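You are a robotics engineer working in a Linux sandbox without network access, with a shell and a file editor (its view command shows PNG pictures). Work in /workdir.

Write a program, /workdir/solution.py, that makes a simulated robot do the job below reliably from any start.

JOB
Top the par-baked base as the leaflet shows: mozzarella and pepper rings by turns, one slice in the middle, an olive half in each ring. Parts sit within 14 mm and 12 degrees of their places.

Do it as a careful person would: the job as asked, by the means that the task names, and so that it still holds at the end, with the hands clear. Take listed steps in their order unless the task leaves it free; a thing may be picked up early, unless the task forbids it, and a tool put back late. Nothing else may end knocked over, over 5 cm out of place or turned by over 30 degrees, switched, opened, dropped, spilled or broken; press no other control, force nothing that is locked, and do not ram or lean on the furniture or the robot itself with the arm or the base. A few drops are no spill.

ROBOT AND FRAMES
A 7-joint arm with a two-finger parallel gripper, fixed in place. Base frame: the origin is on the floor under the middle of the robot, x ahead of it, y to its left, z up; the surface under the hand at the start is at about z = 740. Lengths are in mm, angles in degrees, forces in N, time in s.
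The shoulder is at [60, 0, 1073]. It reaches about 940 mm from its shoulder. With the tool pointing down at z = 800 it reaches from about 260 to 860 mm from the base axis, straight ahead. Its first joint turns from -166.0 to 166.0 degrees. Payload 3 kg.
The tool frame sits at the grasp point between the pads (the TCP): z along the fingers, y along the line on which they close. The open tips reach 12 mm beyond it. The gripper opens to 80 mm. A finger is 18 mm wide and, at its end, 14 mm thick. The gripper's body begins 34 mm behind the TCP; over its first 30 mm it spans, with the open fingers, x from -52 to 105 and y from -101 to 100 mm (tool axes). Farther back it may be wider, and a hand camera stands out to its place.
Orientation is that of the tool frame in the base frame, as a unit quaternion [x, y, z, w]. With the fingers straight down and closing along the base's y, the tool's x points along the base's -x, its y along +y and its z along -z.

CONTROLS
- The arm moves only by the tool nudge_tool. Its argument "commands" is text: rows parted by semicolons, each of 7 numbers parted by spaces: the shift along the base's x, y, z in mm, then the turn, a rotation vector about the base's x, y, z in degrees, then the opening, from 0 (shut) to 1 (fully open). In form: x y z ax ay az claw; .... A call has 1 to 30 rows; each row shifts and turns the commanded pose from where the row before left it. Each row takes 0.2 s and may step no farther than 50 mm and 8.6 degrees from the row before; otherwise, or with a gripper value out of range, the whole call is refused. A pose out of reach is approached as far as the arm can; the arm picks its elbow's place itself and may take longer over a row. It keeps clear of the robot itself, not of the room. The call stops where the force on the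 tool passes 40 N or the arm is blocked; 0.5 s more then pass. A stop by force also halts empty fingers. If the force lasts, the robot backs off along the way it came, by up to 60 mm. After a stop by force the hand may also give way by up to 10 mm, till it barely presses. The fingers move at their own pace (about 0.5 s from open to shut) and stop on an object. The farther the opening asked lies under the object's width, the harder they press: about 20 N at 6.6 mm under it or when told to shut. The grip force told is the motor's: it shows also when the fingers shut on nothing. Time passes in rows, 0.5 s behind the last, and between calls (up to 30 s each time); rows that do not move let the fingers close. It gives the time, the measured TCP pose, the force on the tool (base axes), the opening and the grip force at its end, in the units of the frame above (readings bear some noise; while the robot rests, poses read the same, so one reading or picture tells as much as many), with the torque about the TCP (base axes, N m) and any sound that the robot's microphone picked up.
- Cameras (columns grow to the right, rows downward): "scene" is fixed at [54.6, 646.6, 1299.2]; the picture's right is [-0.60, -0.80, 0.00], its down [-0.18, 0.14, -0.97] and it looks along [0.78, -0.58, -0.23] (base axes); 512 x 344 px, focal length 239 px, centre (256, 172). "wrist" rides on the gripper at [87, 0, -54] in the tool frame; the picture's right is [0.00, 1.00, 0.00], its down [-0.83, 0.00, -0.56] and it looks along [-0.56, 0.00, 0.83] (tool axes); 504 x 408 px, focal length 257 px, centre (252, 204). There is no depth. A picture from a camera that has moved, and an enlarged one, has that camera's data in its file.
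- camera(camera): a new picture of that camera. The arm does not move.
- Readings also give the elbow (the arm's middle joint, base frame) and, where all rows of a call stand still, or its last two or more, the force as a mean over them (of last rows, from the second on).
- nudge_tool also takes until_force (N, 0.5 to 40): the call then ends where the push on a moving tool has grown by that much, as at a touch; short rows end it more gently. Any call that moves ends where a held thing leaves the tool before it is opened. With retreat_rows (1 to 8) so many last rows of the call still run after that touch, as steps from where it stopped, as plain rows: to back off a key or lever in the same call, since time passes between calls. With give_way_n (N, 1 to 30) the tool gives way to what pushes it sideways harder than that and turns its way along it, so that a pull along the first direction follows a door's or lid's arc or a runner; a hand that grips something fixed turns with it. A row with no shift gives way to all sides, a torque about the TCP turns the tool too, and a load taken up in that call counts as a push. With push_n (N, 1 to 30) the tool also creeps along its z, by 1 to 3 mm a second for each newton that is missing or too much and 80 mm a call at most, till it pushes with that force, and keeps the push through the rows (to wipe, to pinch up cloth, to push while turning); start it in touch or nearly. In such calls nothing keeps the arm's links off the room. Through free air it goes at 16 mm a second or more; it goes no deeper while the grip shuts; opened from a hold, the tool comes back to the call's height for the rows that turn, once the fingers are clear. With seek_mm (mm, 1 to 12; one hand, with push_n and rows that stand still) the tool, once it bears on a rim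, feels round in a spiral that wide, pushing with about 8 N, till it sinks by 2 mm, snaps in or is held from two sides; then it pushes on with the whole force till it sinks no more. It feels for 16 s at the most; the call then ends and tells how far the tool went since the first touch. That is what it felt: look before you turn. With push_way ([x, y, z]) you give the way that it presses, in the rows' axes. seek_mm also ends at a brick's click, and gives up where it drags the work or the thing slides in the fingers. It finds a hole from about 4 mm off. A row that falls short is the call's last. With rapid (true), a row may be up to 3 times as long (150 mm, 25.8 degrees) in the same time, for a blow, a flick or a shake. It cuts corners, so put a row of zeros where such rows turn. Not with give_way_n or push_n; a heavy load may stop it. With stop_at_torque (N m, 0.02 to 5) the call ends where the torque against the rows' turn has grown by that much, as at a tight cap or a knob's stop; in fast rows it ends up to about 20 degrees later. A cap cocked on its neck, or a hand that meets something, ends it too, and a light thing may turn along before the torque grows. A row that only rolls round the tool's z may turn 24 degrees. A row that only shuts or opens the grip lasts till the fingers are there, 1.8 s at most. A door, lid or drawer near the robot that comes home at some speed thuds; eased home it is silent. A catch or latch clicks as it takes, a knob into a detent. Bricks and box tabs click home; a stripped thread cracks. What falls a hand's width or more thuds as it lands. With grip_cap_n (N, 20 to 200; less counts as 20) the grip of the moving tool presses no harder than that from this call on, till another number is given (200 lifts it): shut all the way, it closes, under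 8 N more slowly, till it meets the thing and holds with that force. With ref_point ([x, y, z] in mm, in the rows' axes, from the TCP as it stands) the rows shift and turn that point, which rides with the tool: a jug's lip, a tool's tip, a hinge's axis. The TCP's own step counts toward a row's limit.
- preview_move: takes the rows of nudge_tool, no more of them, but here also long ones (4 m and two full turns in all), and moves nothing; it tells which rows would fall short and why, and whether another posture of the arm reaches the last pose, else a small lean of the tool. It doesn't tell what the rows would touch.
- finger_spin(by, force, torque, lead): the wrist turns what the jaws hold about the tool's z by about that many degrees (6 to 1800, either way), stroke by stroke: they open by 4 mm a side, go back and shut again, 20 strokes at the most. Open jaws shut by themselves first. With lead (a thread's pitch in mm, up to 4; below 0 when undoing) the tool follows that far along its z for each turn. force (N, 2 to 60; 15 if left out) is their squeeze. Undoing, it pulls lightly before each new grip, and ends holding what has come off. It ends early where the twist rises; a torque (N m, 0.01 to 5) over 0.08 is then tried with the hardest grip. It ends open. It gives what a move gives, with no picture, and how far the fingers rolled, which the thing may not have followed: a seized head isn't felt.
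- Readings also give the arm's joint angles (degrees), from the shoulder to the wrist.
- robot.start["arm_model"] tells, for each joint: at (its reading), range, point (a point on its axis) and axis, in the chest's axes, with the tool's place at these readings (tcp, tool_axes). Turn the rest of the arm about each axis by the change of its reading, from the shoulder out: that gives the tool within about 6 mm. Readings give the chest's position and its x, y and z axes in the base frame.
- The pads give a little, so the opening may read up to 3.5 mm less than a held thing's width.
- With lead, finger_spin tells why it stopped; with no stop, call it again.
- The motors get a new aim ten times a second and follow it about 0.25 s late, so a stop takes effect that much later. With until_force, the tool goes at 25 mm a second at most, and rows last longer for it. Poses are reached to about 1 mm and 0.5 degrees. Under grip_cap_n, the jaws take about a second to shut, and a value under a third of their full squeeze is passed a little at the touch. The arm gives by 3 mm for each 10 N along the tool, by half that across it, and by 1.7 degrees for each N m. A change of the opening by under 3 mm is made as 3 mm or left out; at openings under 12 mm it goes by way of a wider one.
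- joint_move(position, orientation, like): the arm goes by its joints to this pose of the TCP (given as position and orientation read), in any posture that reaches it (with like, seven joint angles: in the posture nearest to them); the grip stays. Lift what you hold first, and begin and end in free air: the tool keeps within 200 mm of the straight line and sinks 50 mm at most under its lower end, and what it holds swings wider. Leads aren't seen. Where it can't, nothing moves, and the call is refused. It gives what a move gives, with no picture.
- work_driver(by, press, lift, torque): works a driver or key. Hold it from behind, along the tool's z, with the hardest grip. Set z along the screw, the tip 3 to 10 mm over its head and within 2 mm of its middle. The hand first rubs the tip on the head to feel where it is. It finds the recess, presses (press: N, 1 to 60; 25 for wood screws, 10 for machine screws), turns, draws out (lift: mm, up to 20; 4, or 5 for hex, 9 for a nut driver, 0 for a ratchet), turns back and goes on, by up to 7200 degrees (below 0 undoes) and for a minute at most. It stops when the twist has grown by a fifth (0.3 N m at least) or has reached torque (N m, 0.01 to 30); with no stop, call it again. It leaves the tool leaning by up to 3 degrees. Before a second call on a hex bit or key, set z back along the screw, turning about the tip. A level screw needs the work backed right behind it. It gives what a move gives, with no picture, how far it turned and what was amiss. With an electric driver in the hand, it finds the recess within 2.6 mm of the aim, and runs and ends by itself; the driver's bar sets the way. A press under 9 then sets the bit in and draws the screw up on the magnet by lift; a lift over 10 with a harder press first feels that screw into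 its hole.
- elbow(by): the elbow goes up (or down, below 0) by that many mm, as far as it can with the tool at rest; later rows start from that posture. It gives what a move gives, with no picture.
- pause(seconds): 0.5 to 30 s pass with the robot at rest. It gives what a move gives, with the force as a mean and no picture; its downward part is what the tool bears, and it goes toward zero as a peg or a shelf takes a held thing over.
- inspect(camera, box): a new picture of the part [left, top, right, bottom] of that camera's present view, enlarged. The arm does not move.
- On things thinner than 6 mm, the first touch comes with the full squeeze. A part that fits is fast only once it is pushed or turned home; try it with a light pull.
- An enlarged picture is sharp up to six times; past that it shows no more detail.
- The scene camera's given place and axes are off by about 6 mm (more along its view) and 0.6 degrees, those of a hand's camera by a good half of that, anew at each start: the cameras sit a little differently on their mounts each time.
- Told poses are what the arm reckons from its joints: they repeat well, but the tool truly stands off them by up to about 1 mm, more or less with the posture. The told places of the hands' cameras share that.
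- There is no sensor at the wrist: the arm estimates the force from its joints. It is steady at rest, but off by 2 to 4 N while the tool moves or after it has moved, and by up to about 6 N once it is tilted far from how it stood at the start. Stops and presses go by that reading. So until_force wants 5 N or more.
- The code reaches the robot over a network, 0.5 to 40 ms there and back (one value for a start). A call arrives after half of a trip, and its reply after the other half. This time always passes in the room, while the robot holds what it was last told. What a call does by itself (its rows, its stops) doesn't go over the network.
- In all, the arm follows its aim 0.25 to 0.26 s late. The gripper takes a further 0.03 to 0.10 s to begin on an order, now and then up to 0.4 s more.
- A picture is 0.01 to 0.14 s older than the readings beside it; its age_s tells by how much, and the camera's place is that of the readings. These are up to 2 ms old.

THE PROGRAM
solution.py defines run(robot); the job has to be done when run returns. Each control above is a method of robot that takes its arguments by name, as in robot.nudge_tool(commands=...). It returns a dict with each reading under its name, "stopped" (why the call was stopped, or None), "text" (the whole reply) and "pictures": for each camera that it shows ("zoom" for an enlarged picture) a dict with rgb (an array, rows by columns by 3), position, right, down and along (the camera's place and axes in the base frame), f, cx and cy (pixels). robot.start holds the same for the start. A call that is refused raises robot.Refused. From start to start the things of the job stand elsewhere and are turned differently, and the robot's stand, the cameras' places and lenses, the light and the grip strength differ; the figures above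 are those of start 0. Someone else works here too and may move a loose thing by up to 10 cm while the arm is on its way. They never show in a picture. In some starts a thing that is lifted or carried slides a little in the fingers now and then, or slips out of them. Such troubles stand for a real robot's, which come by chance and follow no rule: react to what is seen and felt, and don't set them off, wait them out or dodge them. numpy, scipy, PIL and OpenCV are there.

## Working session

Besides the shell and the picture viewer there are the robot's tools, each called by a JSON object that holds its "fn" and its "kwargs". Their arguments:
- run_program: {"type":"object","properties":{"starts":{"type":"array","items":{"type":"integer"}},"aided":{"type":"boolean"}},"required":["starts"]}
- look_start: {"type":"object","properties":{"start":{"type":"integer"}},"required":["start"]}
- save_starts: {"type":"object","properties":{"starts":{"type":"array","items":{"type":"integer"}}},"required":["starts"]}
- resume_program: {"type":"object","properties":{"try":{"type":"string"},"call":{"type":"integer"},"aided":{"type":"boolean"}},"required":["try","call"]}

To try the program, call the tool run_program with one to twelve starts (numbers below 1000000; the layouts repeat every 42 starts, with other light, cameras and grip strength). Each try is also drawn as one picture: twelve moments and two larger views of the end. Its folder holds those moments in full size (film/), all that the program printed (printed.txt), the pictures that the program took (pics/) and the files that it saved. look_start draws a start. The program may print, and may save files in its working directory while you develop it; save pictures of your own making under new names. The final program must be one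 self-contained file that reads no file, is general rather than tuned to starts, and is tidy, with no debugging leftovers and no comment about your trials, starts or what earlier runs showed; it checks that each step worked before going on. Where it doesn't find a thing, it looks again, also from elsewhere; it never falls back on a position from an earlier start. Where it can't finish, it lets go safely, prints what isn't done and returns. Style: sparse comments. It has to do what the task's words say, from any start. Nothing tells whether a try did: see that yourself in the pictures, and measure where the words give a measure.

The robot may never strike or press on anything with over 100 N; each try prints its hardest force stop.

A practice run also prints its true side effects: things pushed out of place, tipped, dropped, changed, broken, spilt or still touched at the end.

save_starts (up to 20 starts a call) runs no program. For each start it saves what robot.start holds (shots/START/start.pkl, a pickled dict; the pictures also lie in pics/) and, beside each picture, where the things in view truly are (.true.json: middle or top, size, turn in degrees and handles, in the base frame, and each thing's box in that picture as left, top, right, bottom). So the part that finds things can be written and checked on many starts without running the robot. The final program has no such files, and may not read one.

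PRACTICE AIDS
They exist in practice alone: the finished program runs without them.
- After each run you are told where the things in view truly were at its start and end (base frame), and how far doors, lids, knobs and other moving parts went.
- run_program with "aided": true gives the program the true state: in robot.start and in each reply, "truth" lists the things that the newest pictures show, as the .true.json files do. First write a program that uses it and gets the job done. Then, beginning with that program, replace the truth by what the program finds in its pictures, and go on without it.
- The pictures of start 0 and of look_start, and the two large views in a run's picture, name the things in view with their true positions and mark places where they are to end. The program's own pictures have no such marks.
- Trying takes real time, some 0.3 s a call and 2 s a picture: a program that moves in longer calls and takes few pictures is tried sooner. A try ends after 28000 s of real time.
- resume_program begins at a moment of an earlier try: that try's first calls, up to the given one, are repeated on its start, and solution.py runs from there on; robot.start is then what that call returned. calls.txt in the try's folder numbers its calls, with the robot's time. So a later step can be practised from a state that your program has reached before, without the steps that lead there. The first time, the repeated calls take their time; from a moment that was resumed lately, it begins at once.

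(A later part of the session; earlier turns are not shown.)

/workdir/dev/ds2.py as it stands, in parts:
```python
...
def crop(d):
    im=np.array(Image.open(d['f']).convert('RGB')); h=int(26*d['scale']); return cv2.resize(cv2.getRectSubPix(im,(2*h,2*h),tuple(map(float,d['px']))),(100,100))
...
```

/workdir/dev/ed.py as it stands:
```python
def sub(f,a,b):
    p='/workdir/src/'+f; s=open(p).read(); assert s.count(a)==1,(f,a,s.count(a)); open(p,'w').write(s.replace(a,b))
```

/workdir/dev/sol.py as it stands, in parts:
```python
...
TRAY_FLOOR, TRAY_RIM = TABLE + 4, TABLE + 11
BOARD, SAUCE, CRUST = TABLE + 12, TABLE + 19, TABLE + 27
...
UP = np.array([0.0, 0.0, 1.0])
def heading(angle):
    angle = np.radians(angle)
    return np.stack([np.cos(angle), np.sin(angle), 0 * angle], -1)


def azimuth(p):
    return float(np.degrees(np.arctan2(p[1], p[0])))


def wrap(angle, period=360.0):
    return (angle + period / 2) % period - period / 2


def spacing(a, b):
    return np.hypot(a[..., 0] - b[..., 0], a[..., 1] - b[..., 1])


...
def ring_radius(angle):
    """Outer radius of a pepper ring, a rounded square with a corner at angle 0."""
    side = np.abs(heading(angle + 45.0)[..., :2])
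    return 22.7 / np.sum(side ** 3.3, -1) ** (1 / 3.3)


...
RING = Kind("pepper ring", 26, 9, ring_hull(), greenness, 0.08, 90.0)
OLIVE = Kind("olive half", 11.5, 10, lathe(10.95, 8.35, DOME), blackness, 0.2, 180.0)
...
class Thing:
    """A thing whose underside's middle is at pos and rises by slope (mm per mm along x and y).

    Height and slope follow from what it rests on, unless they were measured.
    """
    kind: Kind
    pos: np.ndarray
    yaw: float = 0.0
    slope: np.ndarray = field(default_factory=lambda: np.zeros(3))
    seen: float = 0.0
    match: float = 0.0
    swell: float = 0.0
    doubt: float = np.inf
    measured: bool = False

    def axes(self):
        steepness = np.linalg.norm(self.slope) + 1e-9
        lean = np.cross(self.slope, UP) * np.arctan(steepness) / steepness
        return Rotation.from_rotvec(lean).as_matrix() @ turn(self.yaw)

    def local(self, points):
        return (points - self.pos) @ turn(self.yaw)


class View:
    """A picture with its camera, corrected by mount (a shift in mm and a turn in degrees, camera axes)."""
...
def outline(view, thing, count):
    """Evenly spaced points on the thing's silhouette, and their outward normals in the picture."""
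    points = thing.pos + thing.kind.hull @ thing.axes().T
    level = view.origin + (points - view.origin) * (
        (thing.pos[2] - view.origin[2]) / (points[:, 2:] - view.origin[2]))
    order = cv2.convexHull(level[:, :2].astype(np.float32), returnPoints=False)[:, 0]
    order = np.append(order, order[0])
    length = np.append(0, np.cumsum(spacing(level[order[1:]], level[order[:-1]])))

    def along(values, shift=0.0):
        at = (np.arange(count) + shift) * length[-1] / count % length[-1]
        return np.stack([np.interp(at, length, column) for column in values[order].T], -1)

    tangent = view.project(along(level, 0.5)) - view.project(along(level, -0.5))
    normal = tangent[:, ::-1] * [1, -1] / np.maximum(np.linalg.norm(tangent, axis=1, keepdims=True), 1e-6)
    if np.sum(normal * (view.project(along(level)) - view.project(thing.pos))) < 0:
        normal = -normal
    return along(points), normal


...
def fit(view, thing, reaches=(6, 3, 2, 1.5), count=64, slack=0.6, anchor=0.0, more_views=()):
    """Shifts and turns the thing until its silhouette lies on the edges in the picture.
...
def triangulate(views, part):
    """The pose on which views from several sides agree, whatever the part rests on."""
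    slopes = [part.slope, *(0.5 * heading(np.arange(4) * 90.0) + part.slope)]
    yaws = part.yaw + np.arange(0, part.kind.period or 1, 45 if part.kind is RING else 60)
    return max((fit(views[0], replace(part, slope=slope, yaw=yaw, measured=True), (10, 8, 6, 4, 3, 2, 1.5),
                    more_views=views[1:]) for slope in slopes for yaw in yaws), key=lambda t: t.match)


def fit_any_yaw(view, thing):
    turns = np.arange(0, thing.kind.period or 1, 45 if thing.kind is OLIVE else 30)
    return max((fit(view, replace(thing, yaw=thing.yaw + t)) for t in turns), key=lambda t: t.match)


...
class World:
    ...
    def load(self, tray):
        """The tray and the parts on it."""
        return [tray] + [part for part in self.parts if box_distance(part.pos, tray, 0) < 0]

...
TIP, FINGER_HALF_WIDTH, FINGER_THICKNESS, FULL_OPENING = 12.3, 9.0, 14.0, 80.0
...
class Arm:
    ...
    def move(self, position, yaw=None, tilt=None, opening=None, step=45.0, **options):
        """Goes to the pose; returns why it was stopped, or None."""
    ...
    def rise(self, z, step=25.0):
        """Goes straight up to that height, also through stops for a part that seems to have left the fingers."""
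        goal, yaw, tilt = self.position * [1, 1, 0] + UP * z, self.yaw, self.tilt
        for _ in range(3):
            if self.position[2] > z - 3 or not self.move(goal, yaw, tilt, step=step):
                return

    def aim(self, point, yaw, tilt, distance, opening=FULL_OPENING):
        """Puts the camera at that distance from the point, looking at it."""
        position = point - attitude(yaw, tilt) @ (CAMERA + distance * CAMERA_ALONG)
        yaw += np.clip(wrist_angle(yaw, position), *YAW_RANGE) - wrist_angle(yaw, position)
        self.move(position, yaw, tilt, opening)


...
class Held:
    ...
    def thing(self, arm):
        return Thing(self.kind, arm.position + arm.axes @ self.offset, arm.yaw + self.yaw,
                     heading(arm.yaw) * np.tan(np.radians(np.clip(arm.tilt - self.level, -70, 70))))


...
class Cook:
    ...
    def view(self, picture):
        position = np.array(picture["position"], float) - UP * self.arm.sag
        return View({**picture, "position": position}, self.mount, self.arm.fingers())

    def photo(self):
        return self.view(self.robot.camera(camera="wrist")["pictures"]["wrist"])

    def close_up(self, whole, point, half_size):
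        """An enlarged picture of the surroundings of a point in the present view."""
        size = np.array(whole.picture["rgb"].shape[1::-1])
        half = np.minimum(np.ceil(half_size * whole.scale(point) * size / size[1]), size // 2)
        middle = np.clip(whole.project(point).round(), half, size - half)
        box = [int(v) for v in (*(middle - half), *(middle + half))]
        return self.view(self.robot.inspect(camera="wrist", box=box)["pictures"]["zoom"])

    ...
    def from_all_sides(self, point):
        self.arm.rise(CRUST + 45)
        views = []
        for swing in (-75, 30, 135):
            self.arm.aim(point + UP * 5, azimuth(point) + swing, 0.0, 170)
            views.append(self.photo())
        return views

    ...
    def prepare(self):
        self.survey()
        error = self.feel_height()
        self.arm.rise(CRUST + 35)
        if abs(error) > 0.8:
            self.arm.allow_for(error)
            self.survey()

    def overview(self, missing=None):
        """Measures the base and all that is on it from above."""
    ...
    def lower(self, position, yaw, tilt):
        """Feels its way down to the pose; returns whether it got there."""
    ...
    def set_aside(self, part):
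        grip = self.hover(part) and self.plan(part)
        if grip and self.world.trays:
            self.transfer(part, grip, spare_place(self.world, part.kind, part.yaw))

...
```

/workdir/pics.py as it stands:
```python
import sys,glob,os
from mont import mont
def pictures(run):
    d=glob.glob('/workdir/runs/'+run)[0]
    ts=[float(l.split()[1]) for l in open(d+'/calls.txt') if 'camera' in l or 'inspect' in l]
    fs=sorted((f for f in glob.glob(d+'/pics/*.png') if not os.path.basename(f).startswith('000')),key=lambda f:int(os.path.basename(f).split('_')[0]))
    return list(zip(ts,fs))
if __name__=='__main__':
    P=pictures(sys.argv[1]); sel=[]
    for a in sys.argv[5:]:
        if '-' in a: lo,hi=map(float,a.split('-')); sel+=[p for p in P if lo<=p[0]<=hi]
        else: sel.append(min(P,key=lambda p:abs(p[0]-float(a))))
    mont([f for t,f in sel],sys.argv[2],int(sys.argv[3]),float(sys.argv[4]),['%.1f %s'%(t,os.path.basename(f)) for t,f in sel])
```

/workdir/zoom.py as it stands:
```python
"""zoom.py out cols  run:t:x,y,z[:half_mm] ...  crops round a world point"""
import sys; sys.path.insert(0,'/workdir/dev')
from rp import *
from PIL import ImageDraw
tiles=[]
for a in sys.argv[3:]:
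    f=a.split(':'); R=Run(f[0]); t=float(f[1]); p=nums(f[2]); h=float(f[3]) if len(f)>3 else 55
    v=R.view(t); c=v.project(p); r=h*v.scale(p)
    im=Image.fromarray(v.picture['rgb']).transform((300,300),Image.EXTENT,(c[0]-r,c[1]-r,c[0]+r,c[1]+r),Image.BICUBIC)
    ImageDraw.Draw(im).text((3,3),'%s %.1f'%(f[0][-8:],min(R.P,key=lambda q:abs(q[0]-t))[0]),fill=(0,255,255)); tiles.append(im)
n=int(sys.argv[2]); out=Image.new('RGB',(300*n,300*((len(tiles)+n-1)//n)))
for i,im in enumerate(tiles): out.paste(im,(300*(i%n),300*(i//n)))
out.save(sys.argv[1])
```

```bash
cd /workdir; sed -n 275,330p runs/038_start143/calls.txt | tr '\n' ';'; cat dev/rp.py | head -60
```

```text
275 340.1 s nudge_tool;276 341.2 s nudge_tool;277 342.7 s nudge_tool;278 342.7 s camera;279 342.7 s inspect;280 344.7 s nudge_tool;281 344.8 s camera;282 344.8 s inspect;283 345.9 s nudge_tool;284 347.0 s nudge_tool;285 348.1 s nudge_tool;286 348.2 s camera;287 352.3 s nudge_tool;288 352.3 s camera;289 356.2 s nudge_tool;290 356.2 s camera;291 359.7 s nudge_tool;292 359.7 s camera;293 363.2 s nudge_tool;294 363.2 s camera;295 365.9 s nudge_tool;296 365.9 s camera;297 372.3 s nudge_tool;298 372.3 s camera;299 374.5 s nudge_tool;300 376.2 s nudge_tool;301 378.7 s nudge_tool;302 379.6 s nudge_tool;303 380.7 s nudge_tool;304 382.0 s nudge_tool;305 383.3 s nudge_tool;306 383.4 s camera;307 387.2 s nudge_tool;308 387.2 s camera;309 390.8 s nudge_tool;310 390.8 s camera;311 394.3 s nudge_tool;312 394.3 s camera;313 399.0 s nudge_tool;314 399.0 s camera;315 401.7 s nudge_tool;316 401.7 s camera;317 404.0 s nudge_tool;318 405.7 s nudge_tool;319 408.2 s nudge_tool;320 409.2 s nudge_tool;321 410.3 s nudge_tool;322 411.6 s nudge_tool;323 412.9 s nudge_tool;324 412.9 s camera;325 416.8 s nudge_tool;326 416.8 s camera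;327 420.3 s nudge_tool;328 420.3 s camera;329 423.8 s nudge_tool;330 423.9 s camera;import sys,json,numpy as np,re
sys.path[:0]=['/workdir','/workdir/dev']
from PIL import Image
from pics import pictures
from sol import *
import sol
def pic(f):
    d=json.load(open(f[:-4]+'.json')); d['rgb']=np.array(Image.open(f).convert('RGB')); return d
def nums(s): return np.array([float(x) for x in re.findall(r'-?\d+\.?\d*(?:e-?\d+)?',s)])
class Run:
    def __init__(s,name):
        import glob
        s.dir=glob.glob('/workdir/runs/'+name)[0]; s.P=pictures(name); s.T=open(s.dir+'/trace.txt').read().splitlines()
        n=nums([l for l in s.T if 'mount' in l][0]); s.mount=n[1:7]; s.base=n[7:10]; s.facing=n[10]
    def file(s,t): return min(s.P,key=lambda p:abs(p[0]-t))[1]
    def view(s,t,opening=None):
        p=pic(s.file(t)); hid=()
        if opening is not None:
            a=Arm.__new__(Arm); a.position,a.axes=s.tool(t); a.reading={'opening':opening}; hid=a.fingers()
        return View(p,s.mount,hid)
    def tool(s,t):
        p=pic(s.file(t)); C=np.array([p['right'],p['down'],p['along']]).T
        al=CAMERA_ALONG/np.linalg.norm(CAMERA_ALONG); r=np.array([0,1.,0]); Ct=np.array([r,np.cross(al,r),al]).T
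        ax=C@Ct.T; return np.array(p['position'])-ax@CAMERA,ax
    def world(s):
        b=Thing(BASE,s.base.copy()); return World(b,s.facing,s.base*[1,1,0]+UP*741+170*heading(s.facing))
```

```bash
cd /workdir; python3 zoom.py /tmp/z.png 4 038_start143:344.8:668,-92,764:40 038_start143:348.2:670,-92,764:40 038_start143:352.3:670,-92,764:40 038_start143:356.2:670,-92,764:40 038_start143:359.7:670,-92,764:40 038_start143:363.2:670,-92,764:40 038_start143:365.9:670,-92,764:40 038_start143:383.4:660,-92,764:40 038_start143:387.2:660,-92,764:40 038_start143:390.8:660,-92,764:40 038_start143:394.3:660,-92,764:40 038_start143:412.9:660,-92,764:40
```

```text
(no output)
```

View /tmp/z.png

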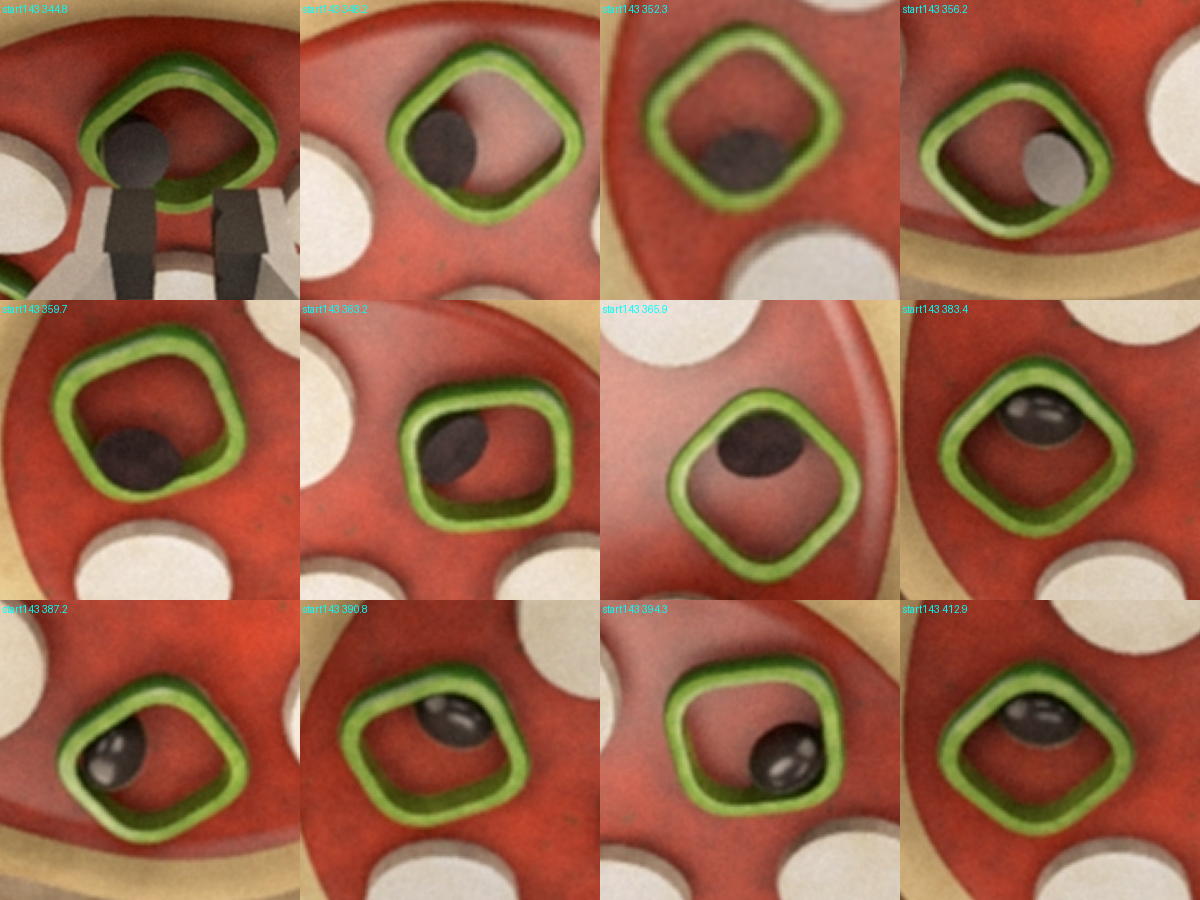

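```bash
cd /workdir/dev; cat build.py; cat acc2.sh; ls; cat > exp_olive1.py <<'EOF'


import pickle
def run(robot):
    cook = Cook(robot)
    cook.arm.rise(CRUST + 60)
    cook.prepare()
    world, arm = cook.world, cook.arm
    cook.overview()
    log = []
    def record(tag, point):
        arm.rise(CRUST + 45)
        views = []
        for swing in (-75, 30, 135):
            arm.aim(point + UP * 5, azimuth(point) + swing, 0.0, 170)
            v = cook.photo()
            z = cook.close_up(v, point + UP * 5, 35)
            views.append((v.picture, z.picture, v.hidden_by))
        log.append((tag, point, cook.mount, views, [(p.kind.name, p.pos, p.yaw) for p in world.parts], world.base.pos, [(t.kind.name, t.pos, t.yaw) for t in world.trays]))
        pickle.dump(log, open("olives.pkl", "wb"))
    for p in world.parts: print(p.kind.name, p.pos.round(1), round(p.yaw), round(p.match, 2))
    spot = np.array([672.0, -93, SAUCE])
    record("upturned in ring", spot)
    for p in [p for p in world.parts if p.kind is OLIVE and spacing(p.pos, spot) > 20][:2]:
        record("upright", p.pos)
    ring = min((p for p in world.parts if p.kind is RING), key=lambda p: spacing(p.pos, spot))
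    cook.set_aside(ring)
    record("upturned free", spot)
    cook.overview()
    for p in world.parts: print(p.kind.name, p.pos.round(1), round(p.yaw), round(p.match, 2))
    olive = min((p for p in world.parts if p.kind is OLIVE), key=lambda p: spacing(p.pos, spot))
    world.is_perched = lambda *a: False
    cook.set_aside(olive)
    print(cook.releases[-1].pos)
    record("upturned on tray", cook.releases[-1].pos)
    print(cook.mount, arm.sag)
EOF
python3 build.py; cat sol.py exp_olive1.py > ../solution.py
```

```text
import glob,re,sys
s=''.join(open(f).read() for f in sorted(glob.glob('/workdir/src/[a-z]_*.py')))
open('/workdir/dev/sol.py','w').write(s)
if len(sys.argv)>1:
    if sys.argv[1]=='final': s=''.join(l for l in s.splitlines(True) if not l.rstrip().endswith('#T'))
    open('/workdir/solution.py','w').write(s)
#!/bin/bash
# acc2.sh salt rate limit
cd /workdir/dev; python3 build.py dev; (echo; echo "SALT, RATE, LIMIT = $1, $2, $3"; cat accident2.py) >> ../solution.py
acc.sh
acc2.sh
accident.py
accident2.py
build.py
collect.py
data.py
ds.pkl
ds.py
ds2.py
ed.py
ends.py
lay.py
layouts.pkl
mounts.pkl
ol.py
p1.py
p2.py
p3.py
p4.py
p5.py
rp.py
sl.py
slicestat.py
sol.py
sv.py
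t0.py
t1.py
t10.py
t11.py
t12.py
t13.py
t14.py
t15.py
t16.py
t17.py
t18.py
t19.py
t2.py
t3.py
t4.py
t5.py
t6.py
t7.py
t8.py
t9.py
t91.py
```

{"fn": "resume_program", "kwargs": {"try": "038_start143", "call": 286}}

```text
start 143: the program ran to its end; ended at 505 s after 105 calls; force stops 0; side effects: none; picture: runs/039_start143/film.png
truly, at the start (base frame, mm): mozzarella slice middle [579.0, 221.0, 749.0], turned -138.0 degrees; mozzarella slice middle [637.0, 303.0, 749.0], turned 54.0 degrees; mozzarella slice middle [682.0, 224.0, 749.0], turned 11.0 degrees; mozzarella slice middle [723.0, 305.0, 749.0], turned 172.0 degrees; mozzarella slice middle [767.0, 226.0, 749.0], turned -161.0 degrees; green pepper ring middle [752.0, -250.0, 748.0], turned 45.0 degrees; green pepper ring middle [752.0, -330.0, 748.0], turned 92.0 degrees; green pepper ring middle [672.0, -250.0, 748.0], turned 26.0 degrees; green pepper ring middle [672.0, -330.0, 748.0], turned 17.0 degrees; black olive half middle [609.0, -255.0, 749.0], turned 178.0 degrees; black olive half middle [606.0, -399.0, 745.0], turned -50.0 degrees; black olive half middle [544.0, -263.0, 749.0], turned -101.0 degrees; black olive half middle [567.0, -325.0, 749.0], turned 165.0 degrees; par-baked base middle [662.0, -20.0, 759.0], turned -90.0 degrees; round serving board middle [662.0, -20.0, 746.0], turned -90.0 degrees; white tray middle [667.0, -290.0, 745.0], turned -90.0 degrees
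truly, at the end (base frame, mm): mozzarella slice middle [663.0, -19.0, 764.0], turned -138.0 degrees; mozzarella slice middle [716.0, 34.0, 764.0], turned 32.0 degrees; mozzarella slice middle [610.0, 34.0, 764.0], turned -53.0 degrees; mozzarella slice middle [716.0, -73.0, 764.0], turned 113.0 degrees; mozzarella slice middle [609.0, -73.0, 764.0], turned -160.0 degrees; green pepper ring middle [662.0, 58.0, 763.0], turned 90.0 degrees; green pepper ring middle [586.0, -19.0, 763.0], turned 90.0 degrees; green pepper ring middle [737.0, -20.0, 763.0], turned 90.0 degrees; green pepper ring middle [598.0, -260.0, 748.0], turned 0.0 degrees; black olive half middle [737.0, -21.0, 764.0], turned -89.0 degrees; black olive half middle [585.0, -18.0, 764.0], turned -92.0 degrees; black olive half middle [655.0, -327.0, 749.0], turned -90.0 degrees; white tray middle [669.0, -290.0, 745.0], turned -90.0 degrees; napkin middle [662.0, -571.0, 756.0], its own corners [[703.0, -603.0, 741.0], [651.0, -662.0, 756.0], [558.0, -541.0, 741.0], [760.0, -445.0, 741.0]], 34% lying open; par-baked base middle [662.0, -20.0, 759.0], turned -90.0 degrees; round serving board middle [662.0, -20.0, 746.0], turned -90.0 degrees
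pepper ring [660.7 -95.7 759. ] 0 1.0
pepper ring [735.5 -19.1 759. ] 0 1.0
pepper ring [584.6 -18.8 759. ] 0 1.0
pepper ring [660.3  57.5 759. ] 0 1.0
mozzarella slice [660.7 -18.5 759. ] 0 1.0
mozzarella slice [713.7  35.  759. ] 0 0.94
mozzarella slice [714.4 -72.6 759. ] 0 1.0
mozzarella slice [608.1  33.9 759. ] 0 1.0
mozzarella slice [607.  -72.6 759. ] 0 0.97
olive half [734.6 -20.9 759. ] -92 1.0
olive half [583.7 -17.7 759. ] 87 1.0
olive half [659.9  56.3 759. ] -89 1.0
pepper ring [735.7 -19.  759. ] 0 1.0
pepper ring [584.5 -18.8 759. ] 0 1.0
pepper ring [660.3  57.5 759. ] 0 1.0
mozzarella slice [661.5 -18.4 759. ] 0 1.0
mozzarella slice [713.7  35.  759. ] 0 0.94
mozzarella slice [714.4 -72.6 759. ] 0 1.0
mozzarella slice [608.1  33.9 759. ] 0 1.0
mozzarella slice [607.2 -72.5 759. ] 0 0.95
olive half [734.9 -20.5 759. ] -91 1.0
olive half [583.9 -17.5 759. ] 88 1.0
olive half [659.9  56.3 759. ] -89 1.0
olive half [676.  -95.9 759. ] -82 1.0
pepper ring [ 595.8 -259.2  744. ] 0 1.0
[ 657.00555238 -319.28543369  744.        ]
[-1.60068132  0.84479484 -1.54115019  0.19741771 -0.48390396 -0.07021282] 0.0
```

```bash
cd /workdir/dev; cat > t20.py <<'EOF'
import pickle,numpy as np,sys
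from PIL import Image
L=pickle.load(open(sys.argv[1],'rb'))
out=Image.new('RGB',(3*336*1,272*len(L)))
for i,e in enumerate(L):
    for j,(p,z,h) in enumerate(e[3]):
        out.paste(Image.fromarray(z['rgb']).resize((336,272)),(336*j,272*i))
    print(e[0],e[1])
out.save('/tmp/z.png')
EOF
python3 t20.py ../runs/039_start143/olives.pkl; tail -22 ../runs/039_start143/trace.txt; tail -3 ../runs/039_start143/calls.txt
```

```text
upturned in ring [672. -93. 759.]
upright [734.63274889 -20.88702755 759.        ]
upright [583.69532685 -17.65015538 759.        ]
upturned free [672. -93. 759.]
upturned on tray [ 657.00555238 -319.28543369  744.        ]
371.2    new olive half [659.   56.1 759. ] [0. 0. 0.] m1.00 sw-0.4 9
371.2    new olive half [672.8 -95.8 759. ] [0. 0. 0.] m0.91 sw-0.0 9
371.2 mount [-1.6  0.8 -1.5  0.2 -0.5 -0.1] base [660.3 -19.2 759. ] facing -0.1 [5, 4, 4] 2
393.8    STOP stopped in row 19: the force on the tool changed by as much as was asked; the commanded pose now lies on the row's line, as far along as the tool got [ 666.2 -239.6  755.6] [ 666.  -239.   748.3] [-1.2, -0.9, 2.3]
396.5    STOP stopped in row 7: the force on the tool changed by as much as was asked; the commanded pose now lies on the row's line, as far along as the tool got [ 666.7 -238.9  755.7] [ 666.  -239.   748.3] [0.1, -0.3, 1.6]
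397.4 height [-0.7 -0.6]
401.3    gone olive half [677.3 -97.8 759. ] m0.84 False False
401.3 overview [660.5 -19.1 759. ] m1.00 
444.1    new olive half [673.7 -95.7 759. ] [0. 0. 0.] m0.81 sw0.4 9
446.5 pick pepper ring [660.7 -95.6 759. ] yaw -0 m1.00  grip -45/-20 w53/42.0 c2.8 now [-0.  -0.3] 1.00/1.00
449.6   shut w43.7 F7.0
450.7   hand [-12.5  -0.3  13.8] yaw -4.6 m0.59/0.66 sw0.2 True w43.7 F6.7
452.6   hand [-12.6  -0.3  13.8] yaw 0.7 m0.66/0.67 sw-0.4 True w43.7 F6.4
455.5   put [ 596.  -259.2  744. ] drop 2.5 yaw -45 [ 0.   0.3 -0.4]
458.8   -> [-0.2 -0.   0. ] yaw 0.3 m1.00
472.8 overview [660.5 -19.1 759. ] m1.00 
478.4 pick olive half [676.  -91.4 759. ] yaw -73 m1.00  grip 55/0 w31/17.1 c1.8 now [1.  0.4] 0.97/1.00
481.6   shut w17.2 F2.6
482.7   hand [-5.   0.9 15.1] yaw 14.7 m0.59/0.61 sw0.4 True w17.2 F2.6
485.1   hand [-5.7  0.5 15.1] yaw 15.7 m0.56/0.56 sw0.4 True w17.2 F2.4
488.0   put [ 657.  -319.3  744. ] drop 2.5 yaw 91 [-0.7  0.   0.2]
491.4    gone olive half [ 657.  -319.3  744. ] m0.25 True False
389 504.6 s nudge_tool
390 504.6 s camera
391 504.6 s inspect
```

View /tmp/z.png

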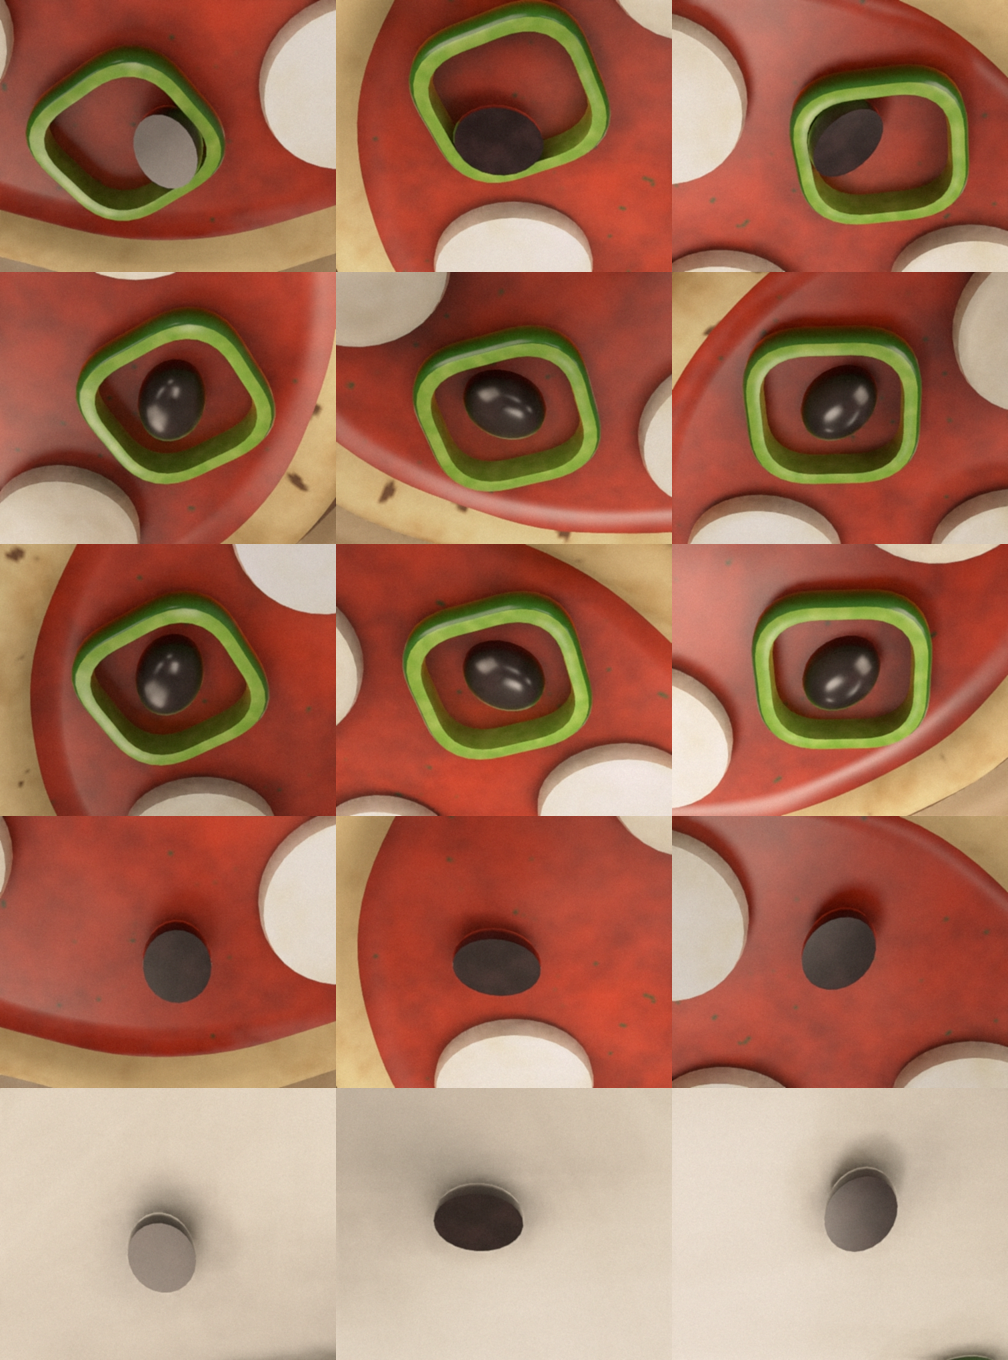

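```bash
cd /workdir/dev; cat > /tmp/e1.py <<'EOF'
from ed import sub
sub('a_vision.py','''    Height and slope follow from what it rests on, unless they were measured.
    """''','''    Height and slope follow from what it rests on, unless they were measured.
    Side is 1 if it is the right way up, -1 if it is upside down and 0 if that is not known.
    """''')
sub('a_vision.py','''    measured: bool = False
''','''    measured: bool = False
    side: int = 1
''')
sub('a_vision.py','''    points = thing.pos + thing.kind.hull @ thing.axes().T
''','''    hull = thing.kind.hull if thing.side >= 0 else thing.kind.hull * [1, 1, -1] + UP * thing.kind.height
    points = thing.pos + hull @ thing.axes().T
''')
EOF
python3 /tmp/e1.py 2>&1 || PYTHONPATH=. python3 /tmp/e1.py; python3 build.py; cat > t21.py <<'EOF'
import pickle,numpy as np,sys,time
from sol import *
L=pickle.load(open(sys.argv[1],'rb'))
def screens(view,rings,part):
    out=[]
    for ring in rings:
        a=np.arange(13)*30.0; r=ring_radius(a)[:,None]; h=heading(a)
        sec=np.stack([h*(r+d)+UP*z for d in (-5.5,0) for z in (0,9)],1)@ring.axes().T+ring.pos
        for k in range(12):
            piece=sec[k:k+2].reshape(-1,3)
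            if (piece.mean(0)-part.pos)[:2]@(view.origin-part.pos)[:2]>0: out.append(piece)
    return out
for tag,pt,mount,views,parts,base,trays in L:
    part=Thing(OLIVE,pt.copy(),90.0)
    if 'tray' in tag: part.pos[1]-=4
    rings=[Thing(RING,p,y) for n,p,y in parts if 'ring' in n and spacing(p,pt)<40]
    for name,k,mask in (('whole',0,0),('zoom',1,0),('zoom+mask',1,1)):
        V=[View(v[k],mount,v[2]) for v in views]
        if mask:
            if not rings: continue
            V=[View(v.picture,mount,list(v.hidden_by)+screens(v,rings,part)) for v in V]
        for side in (1,-1):
            t=time.time(); f=triangulate(V,replace(part,side=side))
            print('%-17s %-9s %2d'%(tag,name,side),f.pos.round(1),f.slope[:2].round(2),'yaw %.0f m%.2f/%.2f sw%.1f  %.1fs'%(wrap(f.yaw,180),f.match,f.seen,f.swell,time.time()-t))
EOF
python3 t21.py ../runs/039_start143/olives.pkl
```

```text
Traceback (most recent call last):
  File "/tmp/e1.py", line 1, in <module>
    from ed import sub
ModuleNotFoundError: No module named 'ed'
upturned in ring  whole      1 [673.6 -94.7 764.3] [0.58 0.07] yaw -75 m0.80/1.00 sw0.0  0.3s
upturned in ring  whole     -1 [676.1 -94.2 760.5] [0.63 0.09] yaw -75 m0.83/1.00 sw0.1  0.3s
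upturned in ring  zoom       1 [673.4 -94.5 764.8] [0.55 0.1 ] yaw -75 m0.78/1.00 sw0.3  0.3s
upturned in ring  zoom      -1 [675.6 -94.5 760.5] [0.56 0.05] yaw -77 m0.85/1.00 sw0.2  0.3s
upturned in ring  zoom+mask  1 [673.7 -94.6 764.6] [ 0.71 -0.01] yaw -80 m0.59/0.72 sw0.3  0.3s
upturned in ring  zoom+mask -1 [675.7 -94.6 760.8] [0.59 0.04] yaw -78 m0.65/0.74 sw0.2  0.3s
upright           whole      1 [735.  -20.7 758.6] [-0.01  0.01] yaw 89 m0.95/1.00 sw-0.2  0.3s
upright           whole     -1 [735.4 -20.7 753.2] [0.05 0.01] yaw 89 m0.96/1.00 sw-0.2  0.3s
upright           zoom       1 [735.3 -20.5 758.6] [0.1  0.05] yaw -87 m0.98/1.00 sw0.0  0.3s
upright           zoom      -1 [735.5 -20.3 753.2] [0.06 0.04] yaw -88 m0.99/1.00 sw-0.0  0.3s
upright           zoom+mask  1 [735.3 -20.5 758.6] [0.09 0.03] yaw -88 m0.96/0.98 sw-0.0  0.3s
upright           zoom+mask -1 [735.5 -20.3 753.2] [0.05 0.03] yaw -87 m0.98/0.99 sw-0.0  0.3s
upright           whole      1 [583.7 -17.7 758.7] [-0.01 -0.02] yaw 86 m0.98/1.00 sw-0.2  0.3s
upright           whole     -1 [583.6 -17.7 753.3] [-0.02 -0.01] yaw 86 m0.98/1.00 sw-0.2  0.3s
upright           zoom       1 [584.  -17.6 758.7] [0.09 0.06] yaw 89 m0.98/1.00 sw0.0  0.3s
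upright           zoom      -1 [584.1 -17.2 753.3] [0.04 0.06] yaw 90 m0.97/1.00 sw0.0  0.3s
upright           zoom+mask  1 [584.  -17.5 758.7] [0.1  0.08] yaw 89 m0.99/1.00 sw-0.0  0.3s
upright           zoom+mask -1 [584.1 -17.2 753.3] [0.04 0.07] yaw 89 m0.98/1.00 sw0.0  0.3s
upturned free     whole      1 [674.  -94.7 764. ] [-0.12 -0.04] yaw -80 m1.00/1.00 sw-0.3  0.3s
upturned free     whole     -1 [674.1 -94.6 758.7] [-0.04  0.  ] yaw -79 m1.00/1.00 sw-0.3  0.3s
upturned free     zoom       1 [674.9 -94.5 764.4] [0.3  0.08] yaw -78 m0.99/1.00 sw0.0  0.3s
upturned free     zoom      -1 [674.2 -94.6 758.8] [-0.01 -0.  ] yaw -80 m0.98/1.00 sw0.0  0.4s
upturned on tray  whole      1 [ 653.8 -326.5  748.9] [-0.08 -0.01] yaw -88 m0.78/1.00 sw-0.1  0.3s
upturned on tray  whole     -1 [ 653.5 -326.6  743.6] [-0.08 -0.01] yaw -89 m0.78/1.00 sw-0.1  0.3s
upturned on tray  zoom       1 [ 654.  -326.5  749.3] [0.03 0.01] yaw -89 m0.93/1.00 sw0.1  0.3s
upturned on tray  zoom      -1 [ 653.8 -326.6  743.9] [-0.02 -0.01] yaw -90 m0.93/1.00 sw0.1  0.3s
```

```bash
cd /workdir/dev; cat > exp_roll.py <<'EOF'


def run(robot):
    cook = Cook(robot)
    arm = cook.arm
    cook.mount = np.array([-1.6, 0.845, -1.54, 0.197, -0.484, -0.07])
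    part = Thing(OLIVE, np.array([653.7, -326.5, TRAY_FLOOR]), -89.0)
    for way, turn_by, path in TESTS:
        way = part.yaw + way
        yaw = azimuth(part.pos) + 43 + wrap(way + turn_by - azimuth(part.pos) - 43, 180)
        half = 9 if turn_by == 0 else 14
        poses = [part.pos + heading(way) * (x - half - 8.4) + UP * (z + TIP) for x, z in path]
        arm.move(poses[0] + UP * 50, yaw, 0.0, 0.0)
        arm.move(poses[0] + UP * 14, yaw, 0.0, step=20)
        cook.lower(poses[0], yaw, 0.0)
        for pose in poses[1:]:
            arm.move(pose, yaw, 0.0, step=3, until_force=12)
            print((arm.position - pose).round(1))
            cook.photo()
        arm.rise(arm.position[2] + 30)
        found = triangulate(cook.from_all_sides(part.pos + heading(way) * 20), fit_any_yaw(cook.photo(), fit(cook.photo(), replace(part, pos=part.pos + heading(way) * 22), (15, 8, 4))))
        print("->", found.pos.round(1), found.slope.round(2), round(found.yaw), found.match)
        part = Thing(OLIVE, found.pos * [1, 1, 0] + UP * TRAY_FLOOR, found.yaw)
        if found.pos[2] < 746.5:
            break
EOF
(cat sol.py exp_roll.py; echo "TESTS=[(-90,0,[(-3,2),(0,2),(7,7.5),(14,13),(34,13)])]") > ../solution.py
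```

```text
(no output)
```

{"fn": "resume_program", "kwargs": {"try": "039_start143", "call": 391}}

```text
start 143: the program ran to its end; ended at 530 s after 21 calls; force stops 0; side effects: none; picture: runs/040_start143/film.png
truly, at the start (base frame, mm): mozzarella slice middle [579.0, 221.0, 749.0], turned -138.0 degrees; mozzarella slice middle [637.0, 303.0, 749.0], turned 54.0 degrees; mozzarella slice middle [682.0, 224.0, 749.0], turned 11.0 degrees; mozzarella slice middle [723.0, 305.0, 749.0], turned 172.0 degrees; mozzarella slice middle [767.0, 226.0, 749.0], turned -161.0 degrees; green pepper ring middle [752.0, -250.0, 748.0], turned 45.0 degrees; green pepper ring middle [752.0, -330.0, 748.0], turned 92.0 degrees; green pepper ring middle [672.0, -250.0, 748.0], turned 26.0 degrees; green pepper ring middle [672.0, -330.0, 748.0], turned 17.0 degrees; black olive half middle [609.0, -255.0, 749.0], turned 178.0 degrees; black olive half middle [606.0, -399.0, 745.0], turned -50.0 degrees; black olive half middle [544.0, -263.0, 749.0], turned -101.0 degrees; black olive half middle [567.0, -325.0, 749.0], turned 165.0 degrees; par-baked base middle [662.0, -20.0, 759.0], turned -90.0 degrees; round serving board middle [662.0, -20.0, 746.0], turned -90.0 degrees; white tray middle [667.0, -290.0, 745.0], turned -90.0 degrees
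truly, at the end (base frame, mm): mozzarella slice middle [663.0, -19.0, 764.0], turned -138.0 degrees; mozzarella slice middle [716.0, 34.0, 764.0], turned 32.0 degrees; mozzarella slice middle [610.0, 34.0, 764.0], turned -53.0 degrees; mozzarella slice middle [716.0, -73.0, 764.0], turned 113.0 degrees; mozzarella slice middle [609.0, -73.0, 764.0], turned -160.0 degrees; green pepper ring middle [662.0, 58.0, 763.0], turned 90.0 degrees; green pepper ring middle [586.0, -19.0, 763.0], turned 90.0 degrees; green pepper ring middle [737.0, -20.0, 763.0], turned 90.0 degrees; green pepper ring middle [598.0, -260.0, 748.0], turned 0.0 degrees; black olive half middle [737.0, -21.0, 764.0], turned -89.0 degrees; black olive half middle [585.0, -18.0, 764.0], turned -92.0 degrees; black olive half middle [622.0, -322.0, 749.0], turned -112.0 degrees; white tray middle [669.0, -290.0, 745.0], turned -90.0 degrees; napkin middle [662.0, -571.0, 756.0], its own corners [[703.0, -603.0, 741.0], [651.0, -662.0, 756.0], [558.0, -541.0, 741.0], [760.0, -445.0, 741.0]], 34% lying open; par-baked base middle [662.0, -20.0, 759.0], turned -90.0 degrees; round serving board middle [662.0, -20.0, 746.0], turned -90.0 degrees
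[-0.1  0.2  0.5]
[-0.1 -0.2 -0.5]
[-0.4 -0.3  0.5]
[0.6 0.8 2.5]
-> [ 620.  -321.3  743.4] [-0.03  0.    0.  ] -111 1.0
```

```bash
cd /workdir; cat runs/040_start143/trace.txt; ls runs/040_start143/pics | grep png | tr '\n' ' '; python3 - <<'EOF'
from PIL import Image
import glob
fs=sorted(glob.glob('/workdir/runs/040_start143/pics/*wrist.png'))[-9:]
out=Image.new('RGB',(378*3,306*3))
for i,f in enumerate(fs): out.paste(Image.open(f).crop((126,102,378,306)).resize((378,306),Image.BICUBIC),(378*(i%3),306*(i//3)))
out.save('/tmp/z.png')
EOF
```

```text
436_zoom.png 441_wrist.png 443_wrist.png 445_wrist.png 447_wrist.png 451_wrist.png 453_wrist.png 455_wrist.png 456_wrist.png 457_wrist.png cat: runs/040_start143/trace.txt: No such file or directory
```

View /tmp/z.png

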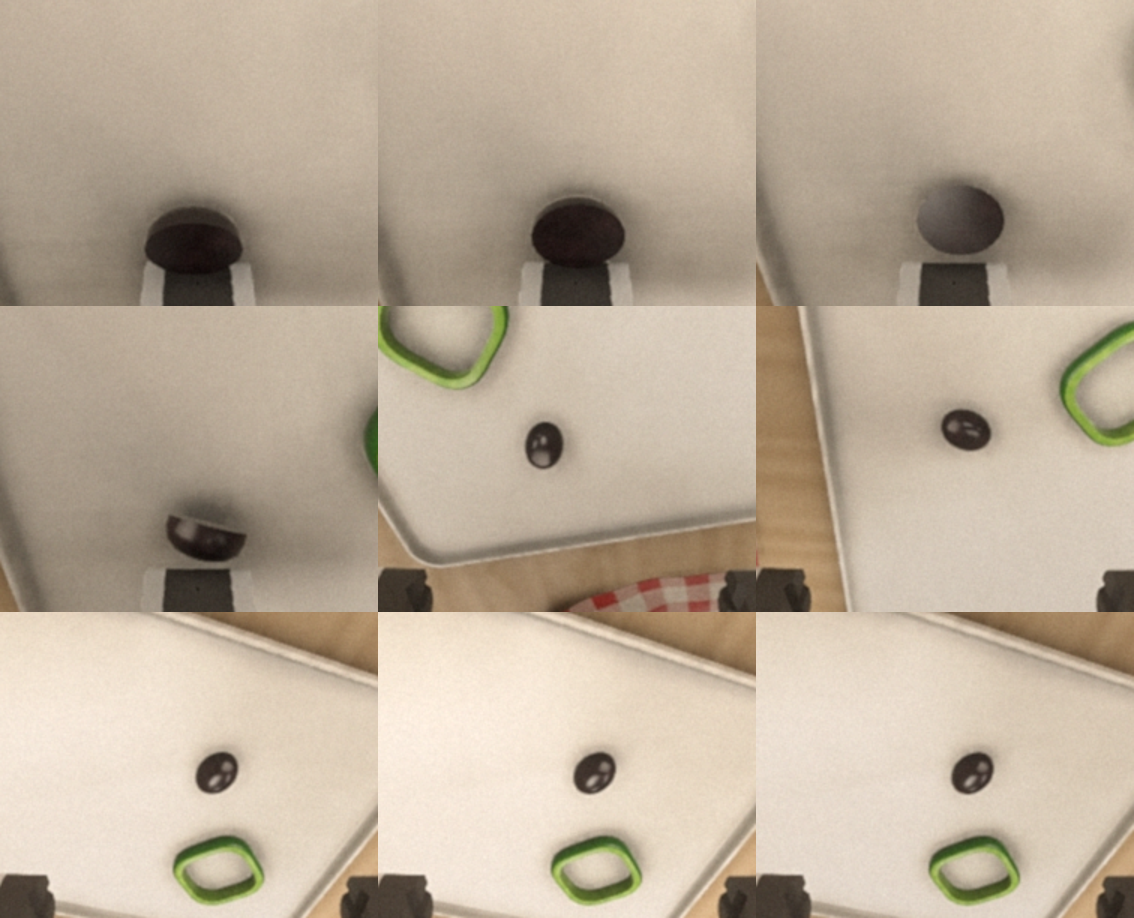

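```bash
cd /workdir/dev; sed -i 's/print((arm.position - pose).round(1))/print((arm.position - pose).round(1), arm.reading["contact_force"])/' exp_roll.py; (cat sol.py exp_roll.py; echo "TESTS=[(-90,0,[(-3,2),(0,2),(10,6.5),(15,9),(20,11),(25,13),(30,15),(38,16)])]") > ../solution.py; cat > /workdir/last.py <<'EOF'
import sys,glob
from PIL import Image
run,n,skip=sys.argv[1],int(sys.argv[2]),int(sys.argv[3])
fs=sorted(glob.glob('/workdir/runs/%s/pics/*wrist.png'%run))[-n-skip:len(glob.glob('/workdir/runs/%s/pics/*wrist.png'%run))-skip]
out=Image.new('RGB',(280*4,240*((n+3)//4)))
for i,f in enumerate(fs): out.paste(Image.open(f).crop((182,186,322,306)).resize((280,240),Image.BICUBIC),(280*(i%4),240*(i//4)))
out.save('/tmp/z.png')
EOF
```

```text
(no output)
```

{"fn": "resume_program", "kwargs": {"try": "039_start143", "call": 391}}

```text
start 143: the program ran to its end; ended at 532 s after 27 calls; force stops 0; side effects: none; picture: runs/041_start143/film.png
truly, at the start (base frame, mm): mozzarella slice middle [579.0, 221.0, 749.0], turned -138.0 degrees; mozzarella slice middle [637.0, 303.0, 749.0], turned 54.0 degrees; mozzarella slice middle [682.0, 224.0, 749.0], turned 11.0 degrees; mozzarella slice middle [723.0, 305.0, 749.0], turned 172.0 degrees; mozzarella slice middle [767.0, 226.0, 749.0], turned -161.0 degrees; green pepper ring middle [752.0, -250.0, 748.0], turned 45.0 degrees; green pepper ring middle [752.0, -330.0, 748.0], turned 92.0 degrees; green pepper ring middle [672.0, -250.0, 748.0], turned 26.0 degrees; green pepper ring middle [672.0, -330.0, 748.0], turned 17.0 degrees; black olive half middle [609.0, -255.0, 749.0], turned 178.0 degrees; black olive half middle [606.0, -399.0, 745.0], turned -50.0 degrees; black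 olive half middle [544.0, -263.0, 749.0], turned -101.0 degrees; black olive half middle [567.0, -325.0, 749.0], turned 165.0 degrees; par-baked base middle [662.0, -20.0, 759.0], turned -90.0 degrees; round serving board middle [662.0, -20.0, 746.0], turned -90.0 degrees; white tray middle [667.0, -290.0, 745.0], turned -90.0 degrees
truly, at the end (base frame, mm): mozzarella slice middle [663.0, -19.0, 764.0], turned -138.0 degrees; mozzarella slice middle [716.0, 34.0, 764.0], turned 32.0 degrees; mozzarella slice middle [610.0, 34.0, 764.0], turned -53.0 degrees; mozzarella slice middle [716.0, -73.0, 764.0], turned 113.0 degrees; mozzarella slice middle [609.0, -73.0, 764.0], turned -160.0 degrees; green pepper ring middle [662.0, 58.0, 763.0], turned 90.0 degrees; green pepper ring middle [586.0, -19.0, 763.0], turned 90.0 degrees; green pepper ring middle [737.0, -20.0, 763.0], turned 90.0 degrees; green pepper ring middle [598.0, -260.0, 748.0], turned 0.0 degrees; black olive half middle [737.0, -21.0, 764.0], turned -89.0 degrees; black olive half middle [585.0, -18.0, 764.0], turned -92.0 degrees; black olive half middle [640.0, -328.0, 749.0], turned -89.0 degrees; white tray middle [669.0, -290.0, 745.0], turned -90.0 degrees; napkin middle [662.0, -571.0, 756.0], its own corners [[703.0, -603.0, 741.0], [651.0, -662.0, 756.0], [558.0, -541.0, 741.0], [760.0, -445.0, 741.0]], 34% lying open; par-baked base middle [662.0, -20.0, 759.0], turned -90.0 degrees; round serving board middle [662.0, -20.0, 746.0], turned -90.0 degrees
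[-0.5 -0.4 -0.1] [0.1, -0.2, 1.8]
[ 0.2 -0.3 -0.2] [0.3, -0.1, 1.9]
[0.5 0.5 0.4] [-0.3, -0.1, 1.7]
[-0.6 -0.1 -0.1] [-0.6, -0.1, 1.1]
[ 0.3 -0.4 -0.1] [-0.3, 0.2, 0.7]
[-0.2  0.   0.7] [1.2, -0.5, 2.9]
[ 0.3 -0.   0.9] [0.5, -0.1, 4.6]
-> [ 638.1 -327.6  748.7] [-0.14 -0.01  0.  ] 94 0.7604166666666666
```

```bash
cd /workdir; python3 last.py 041_start143 8 4
```

```text
(no output)
```

View /tmp/z.png

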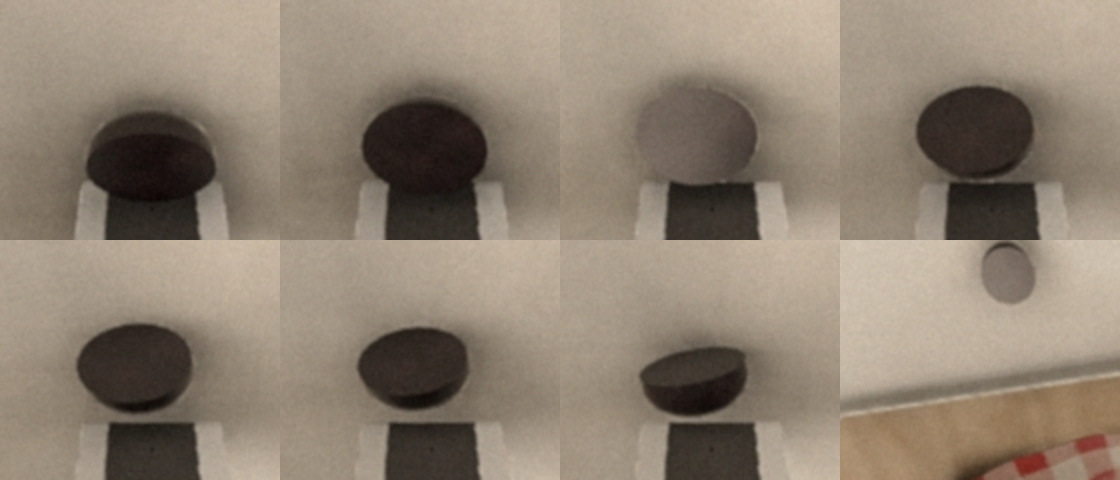

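```bash
cd /workdir/dev; (cat sol.py exp_roll.py; echo "TESTS=[(90,90,[(-3,2),(0,2),(16,13),(22,14.3),(28,14.3),(34,14.3),(40,14.3),(46,14.3)])]") > ../solution.py
```

```text
(no output)
```

{"fn": "resume_program", "kwargs": {"try": "039_start143", "call": 391}}

```text
start 143: the program ran to its end; ended at 533 s after 27 calls; force stops 0; side effects: none; picture: runs/042_start143/film.png
truly, at the start (base frame, mm): mozzarella slice middle [579.0, 221.0, 749.0], turned -138.0 degrees; mozzarella slice middle [637.0, 303.0, 749.0], turned 54.0 degrees; mozzarella slice middle [682.0, 224.0, 749.0], turned 11.0 degrees; mozzarella slice middle [723.0, 305.0, 749.0], turned 172.0 degrees; mozzarella slice middle [767.0, 226.0, 749.0], turned -161.0 degrees; green pepper ring middle [752.0, -250.0, 748.0], turned 45.0 degrees; green pepper ring middle [752.0, -330.0, 748.0], turned 92.0 degrees; green pepper ring middle [672.0, -250.0, 748.0], turned 26.0 degrees; green pepper ring middle [672.0, -330.0, 748.0], turned 17.0 degrees; black olive half middle [609.0, -255.0, 749.0], turned 178.0 degrees; black olive half middle [606.0, -399.0, 745.0], turned -50.0 degrees; black olive half middle [544.0, -263.0, 749.0], turned -101.0 degrees; black olive half middle [567.0, -325.0, 749.0], turned 165.0 degrees; par-baked base middle [662.0, -20.0, 759.0], turned -90.0 degrees; round serving board middle [662.0, -20.0, 746.0], turned -90.0 degrees; white tray middle [667.0, -290.0, 745.0], turned -90.0 degrees
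truly, at the end (base frame, mm): mozzarella slice middle [663.0, -19.0, 764.0], turned -138.0 degrees; mozzarella slice middle [716.0, 34.0, 764.0], turned 32.0 degrees; mozzarella slice middle [610.0, 34.0, 764.0], turned -53.0 degrees; mozzarella slice middle [716.0, -73.0, 764.0], turned 113.0 degrees; mozzarella slice middle [609.0, -73.0, 764.0], turned -160.0 degrees; green pepper ring middle [662.0, 58.0, 763.0], turned 90.0 degrees; green pepper ring middle [586.0, -19.0, 763.0], turned 90.0 degrees; green pepper ring middle [737.0, -20.0, 763.0], turned 90.0 degrees; green pepper ring middle [598.0, -260.0, 748.0], turned 0.0 degrees; black olive half middle [737.0, -21.0, 764.0], turned -89.0 degrees; black olive half middle [665.0, -327.0, 749.0], turned -89.0 degrees; white tray middle [669.0, -290.0, 745.0], turned -90.0 degrees; napkin middle [662.0, -571.0, 756.0], its own corners [[703.0, -603.0, 741.0], [651.0, -662.0, 756.0], [558.0, -541.0, 741.0], [760.0, -445.0, 741.0]], 34% lying open; par-baked base middle [662.0, -20.0, 759.0], turned -90.0 degrees; round serving board middle [662.0, -20.0, 746.0], turned -90.0 degrees; garden pizza leaflet middle [932.0, -20.0, 873.0], turned -90.0 degrees
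[-0.3  0.6 -0.4] [-0.8, -1.4, -0.3]
[-0.3 -0.4 -0.3] [-0.3, -1.1, 1.1]
[ 0.6  0.2 -0.2] [-0.4, -0.7, 1.5]
[-0.5 -0.5  0.2] [-1.3, -1.0, 1.8]
[ 0.6  0.2 -0.5] [-1.8, -1.0, 1.4]
[-0.5  0.1  0.7] [-1.1, -0.3, 1.2]
[ 0.5 -0.1 -0.1] [0.2, -0.8, 1.5]
-> [ 663.9 -326.4  748.8] [-0.12 -0.01  0.  ] -91 0.7604166666666666
```

```bash
cd /workdir; python3 last.py 042_start143 8 4
```

```text
(no output)
```

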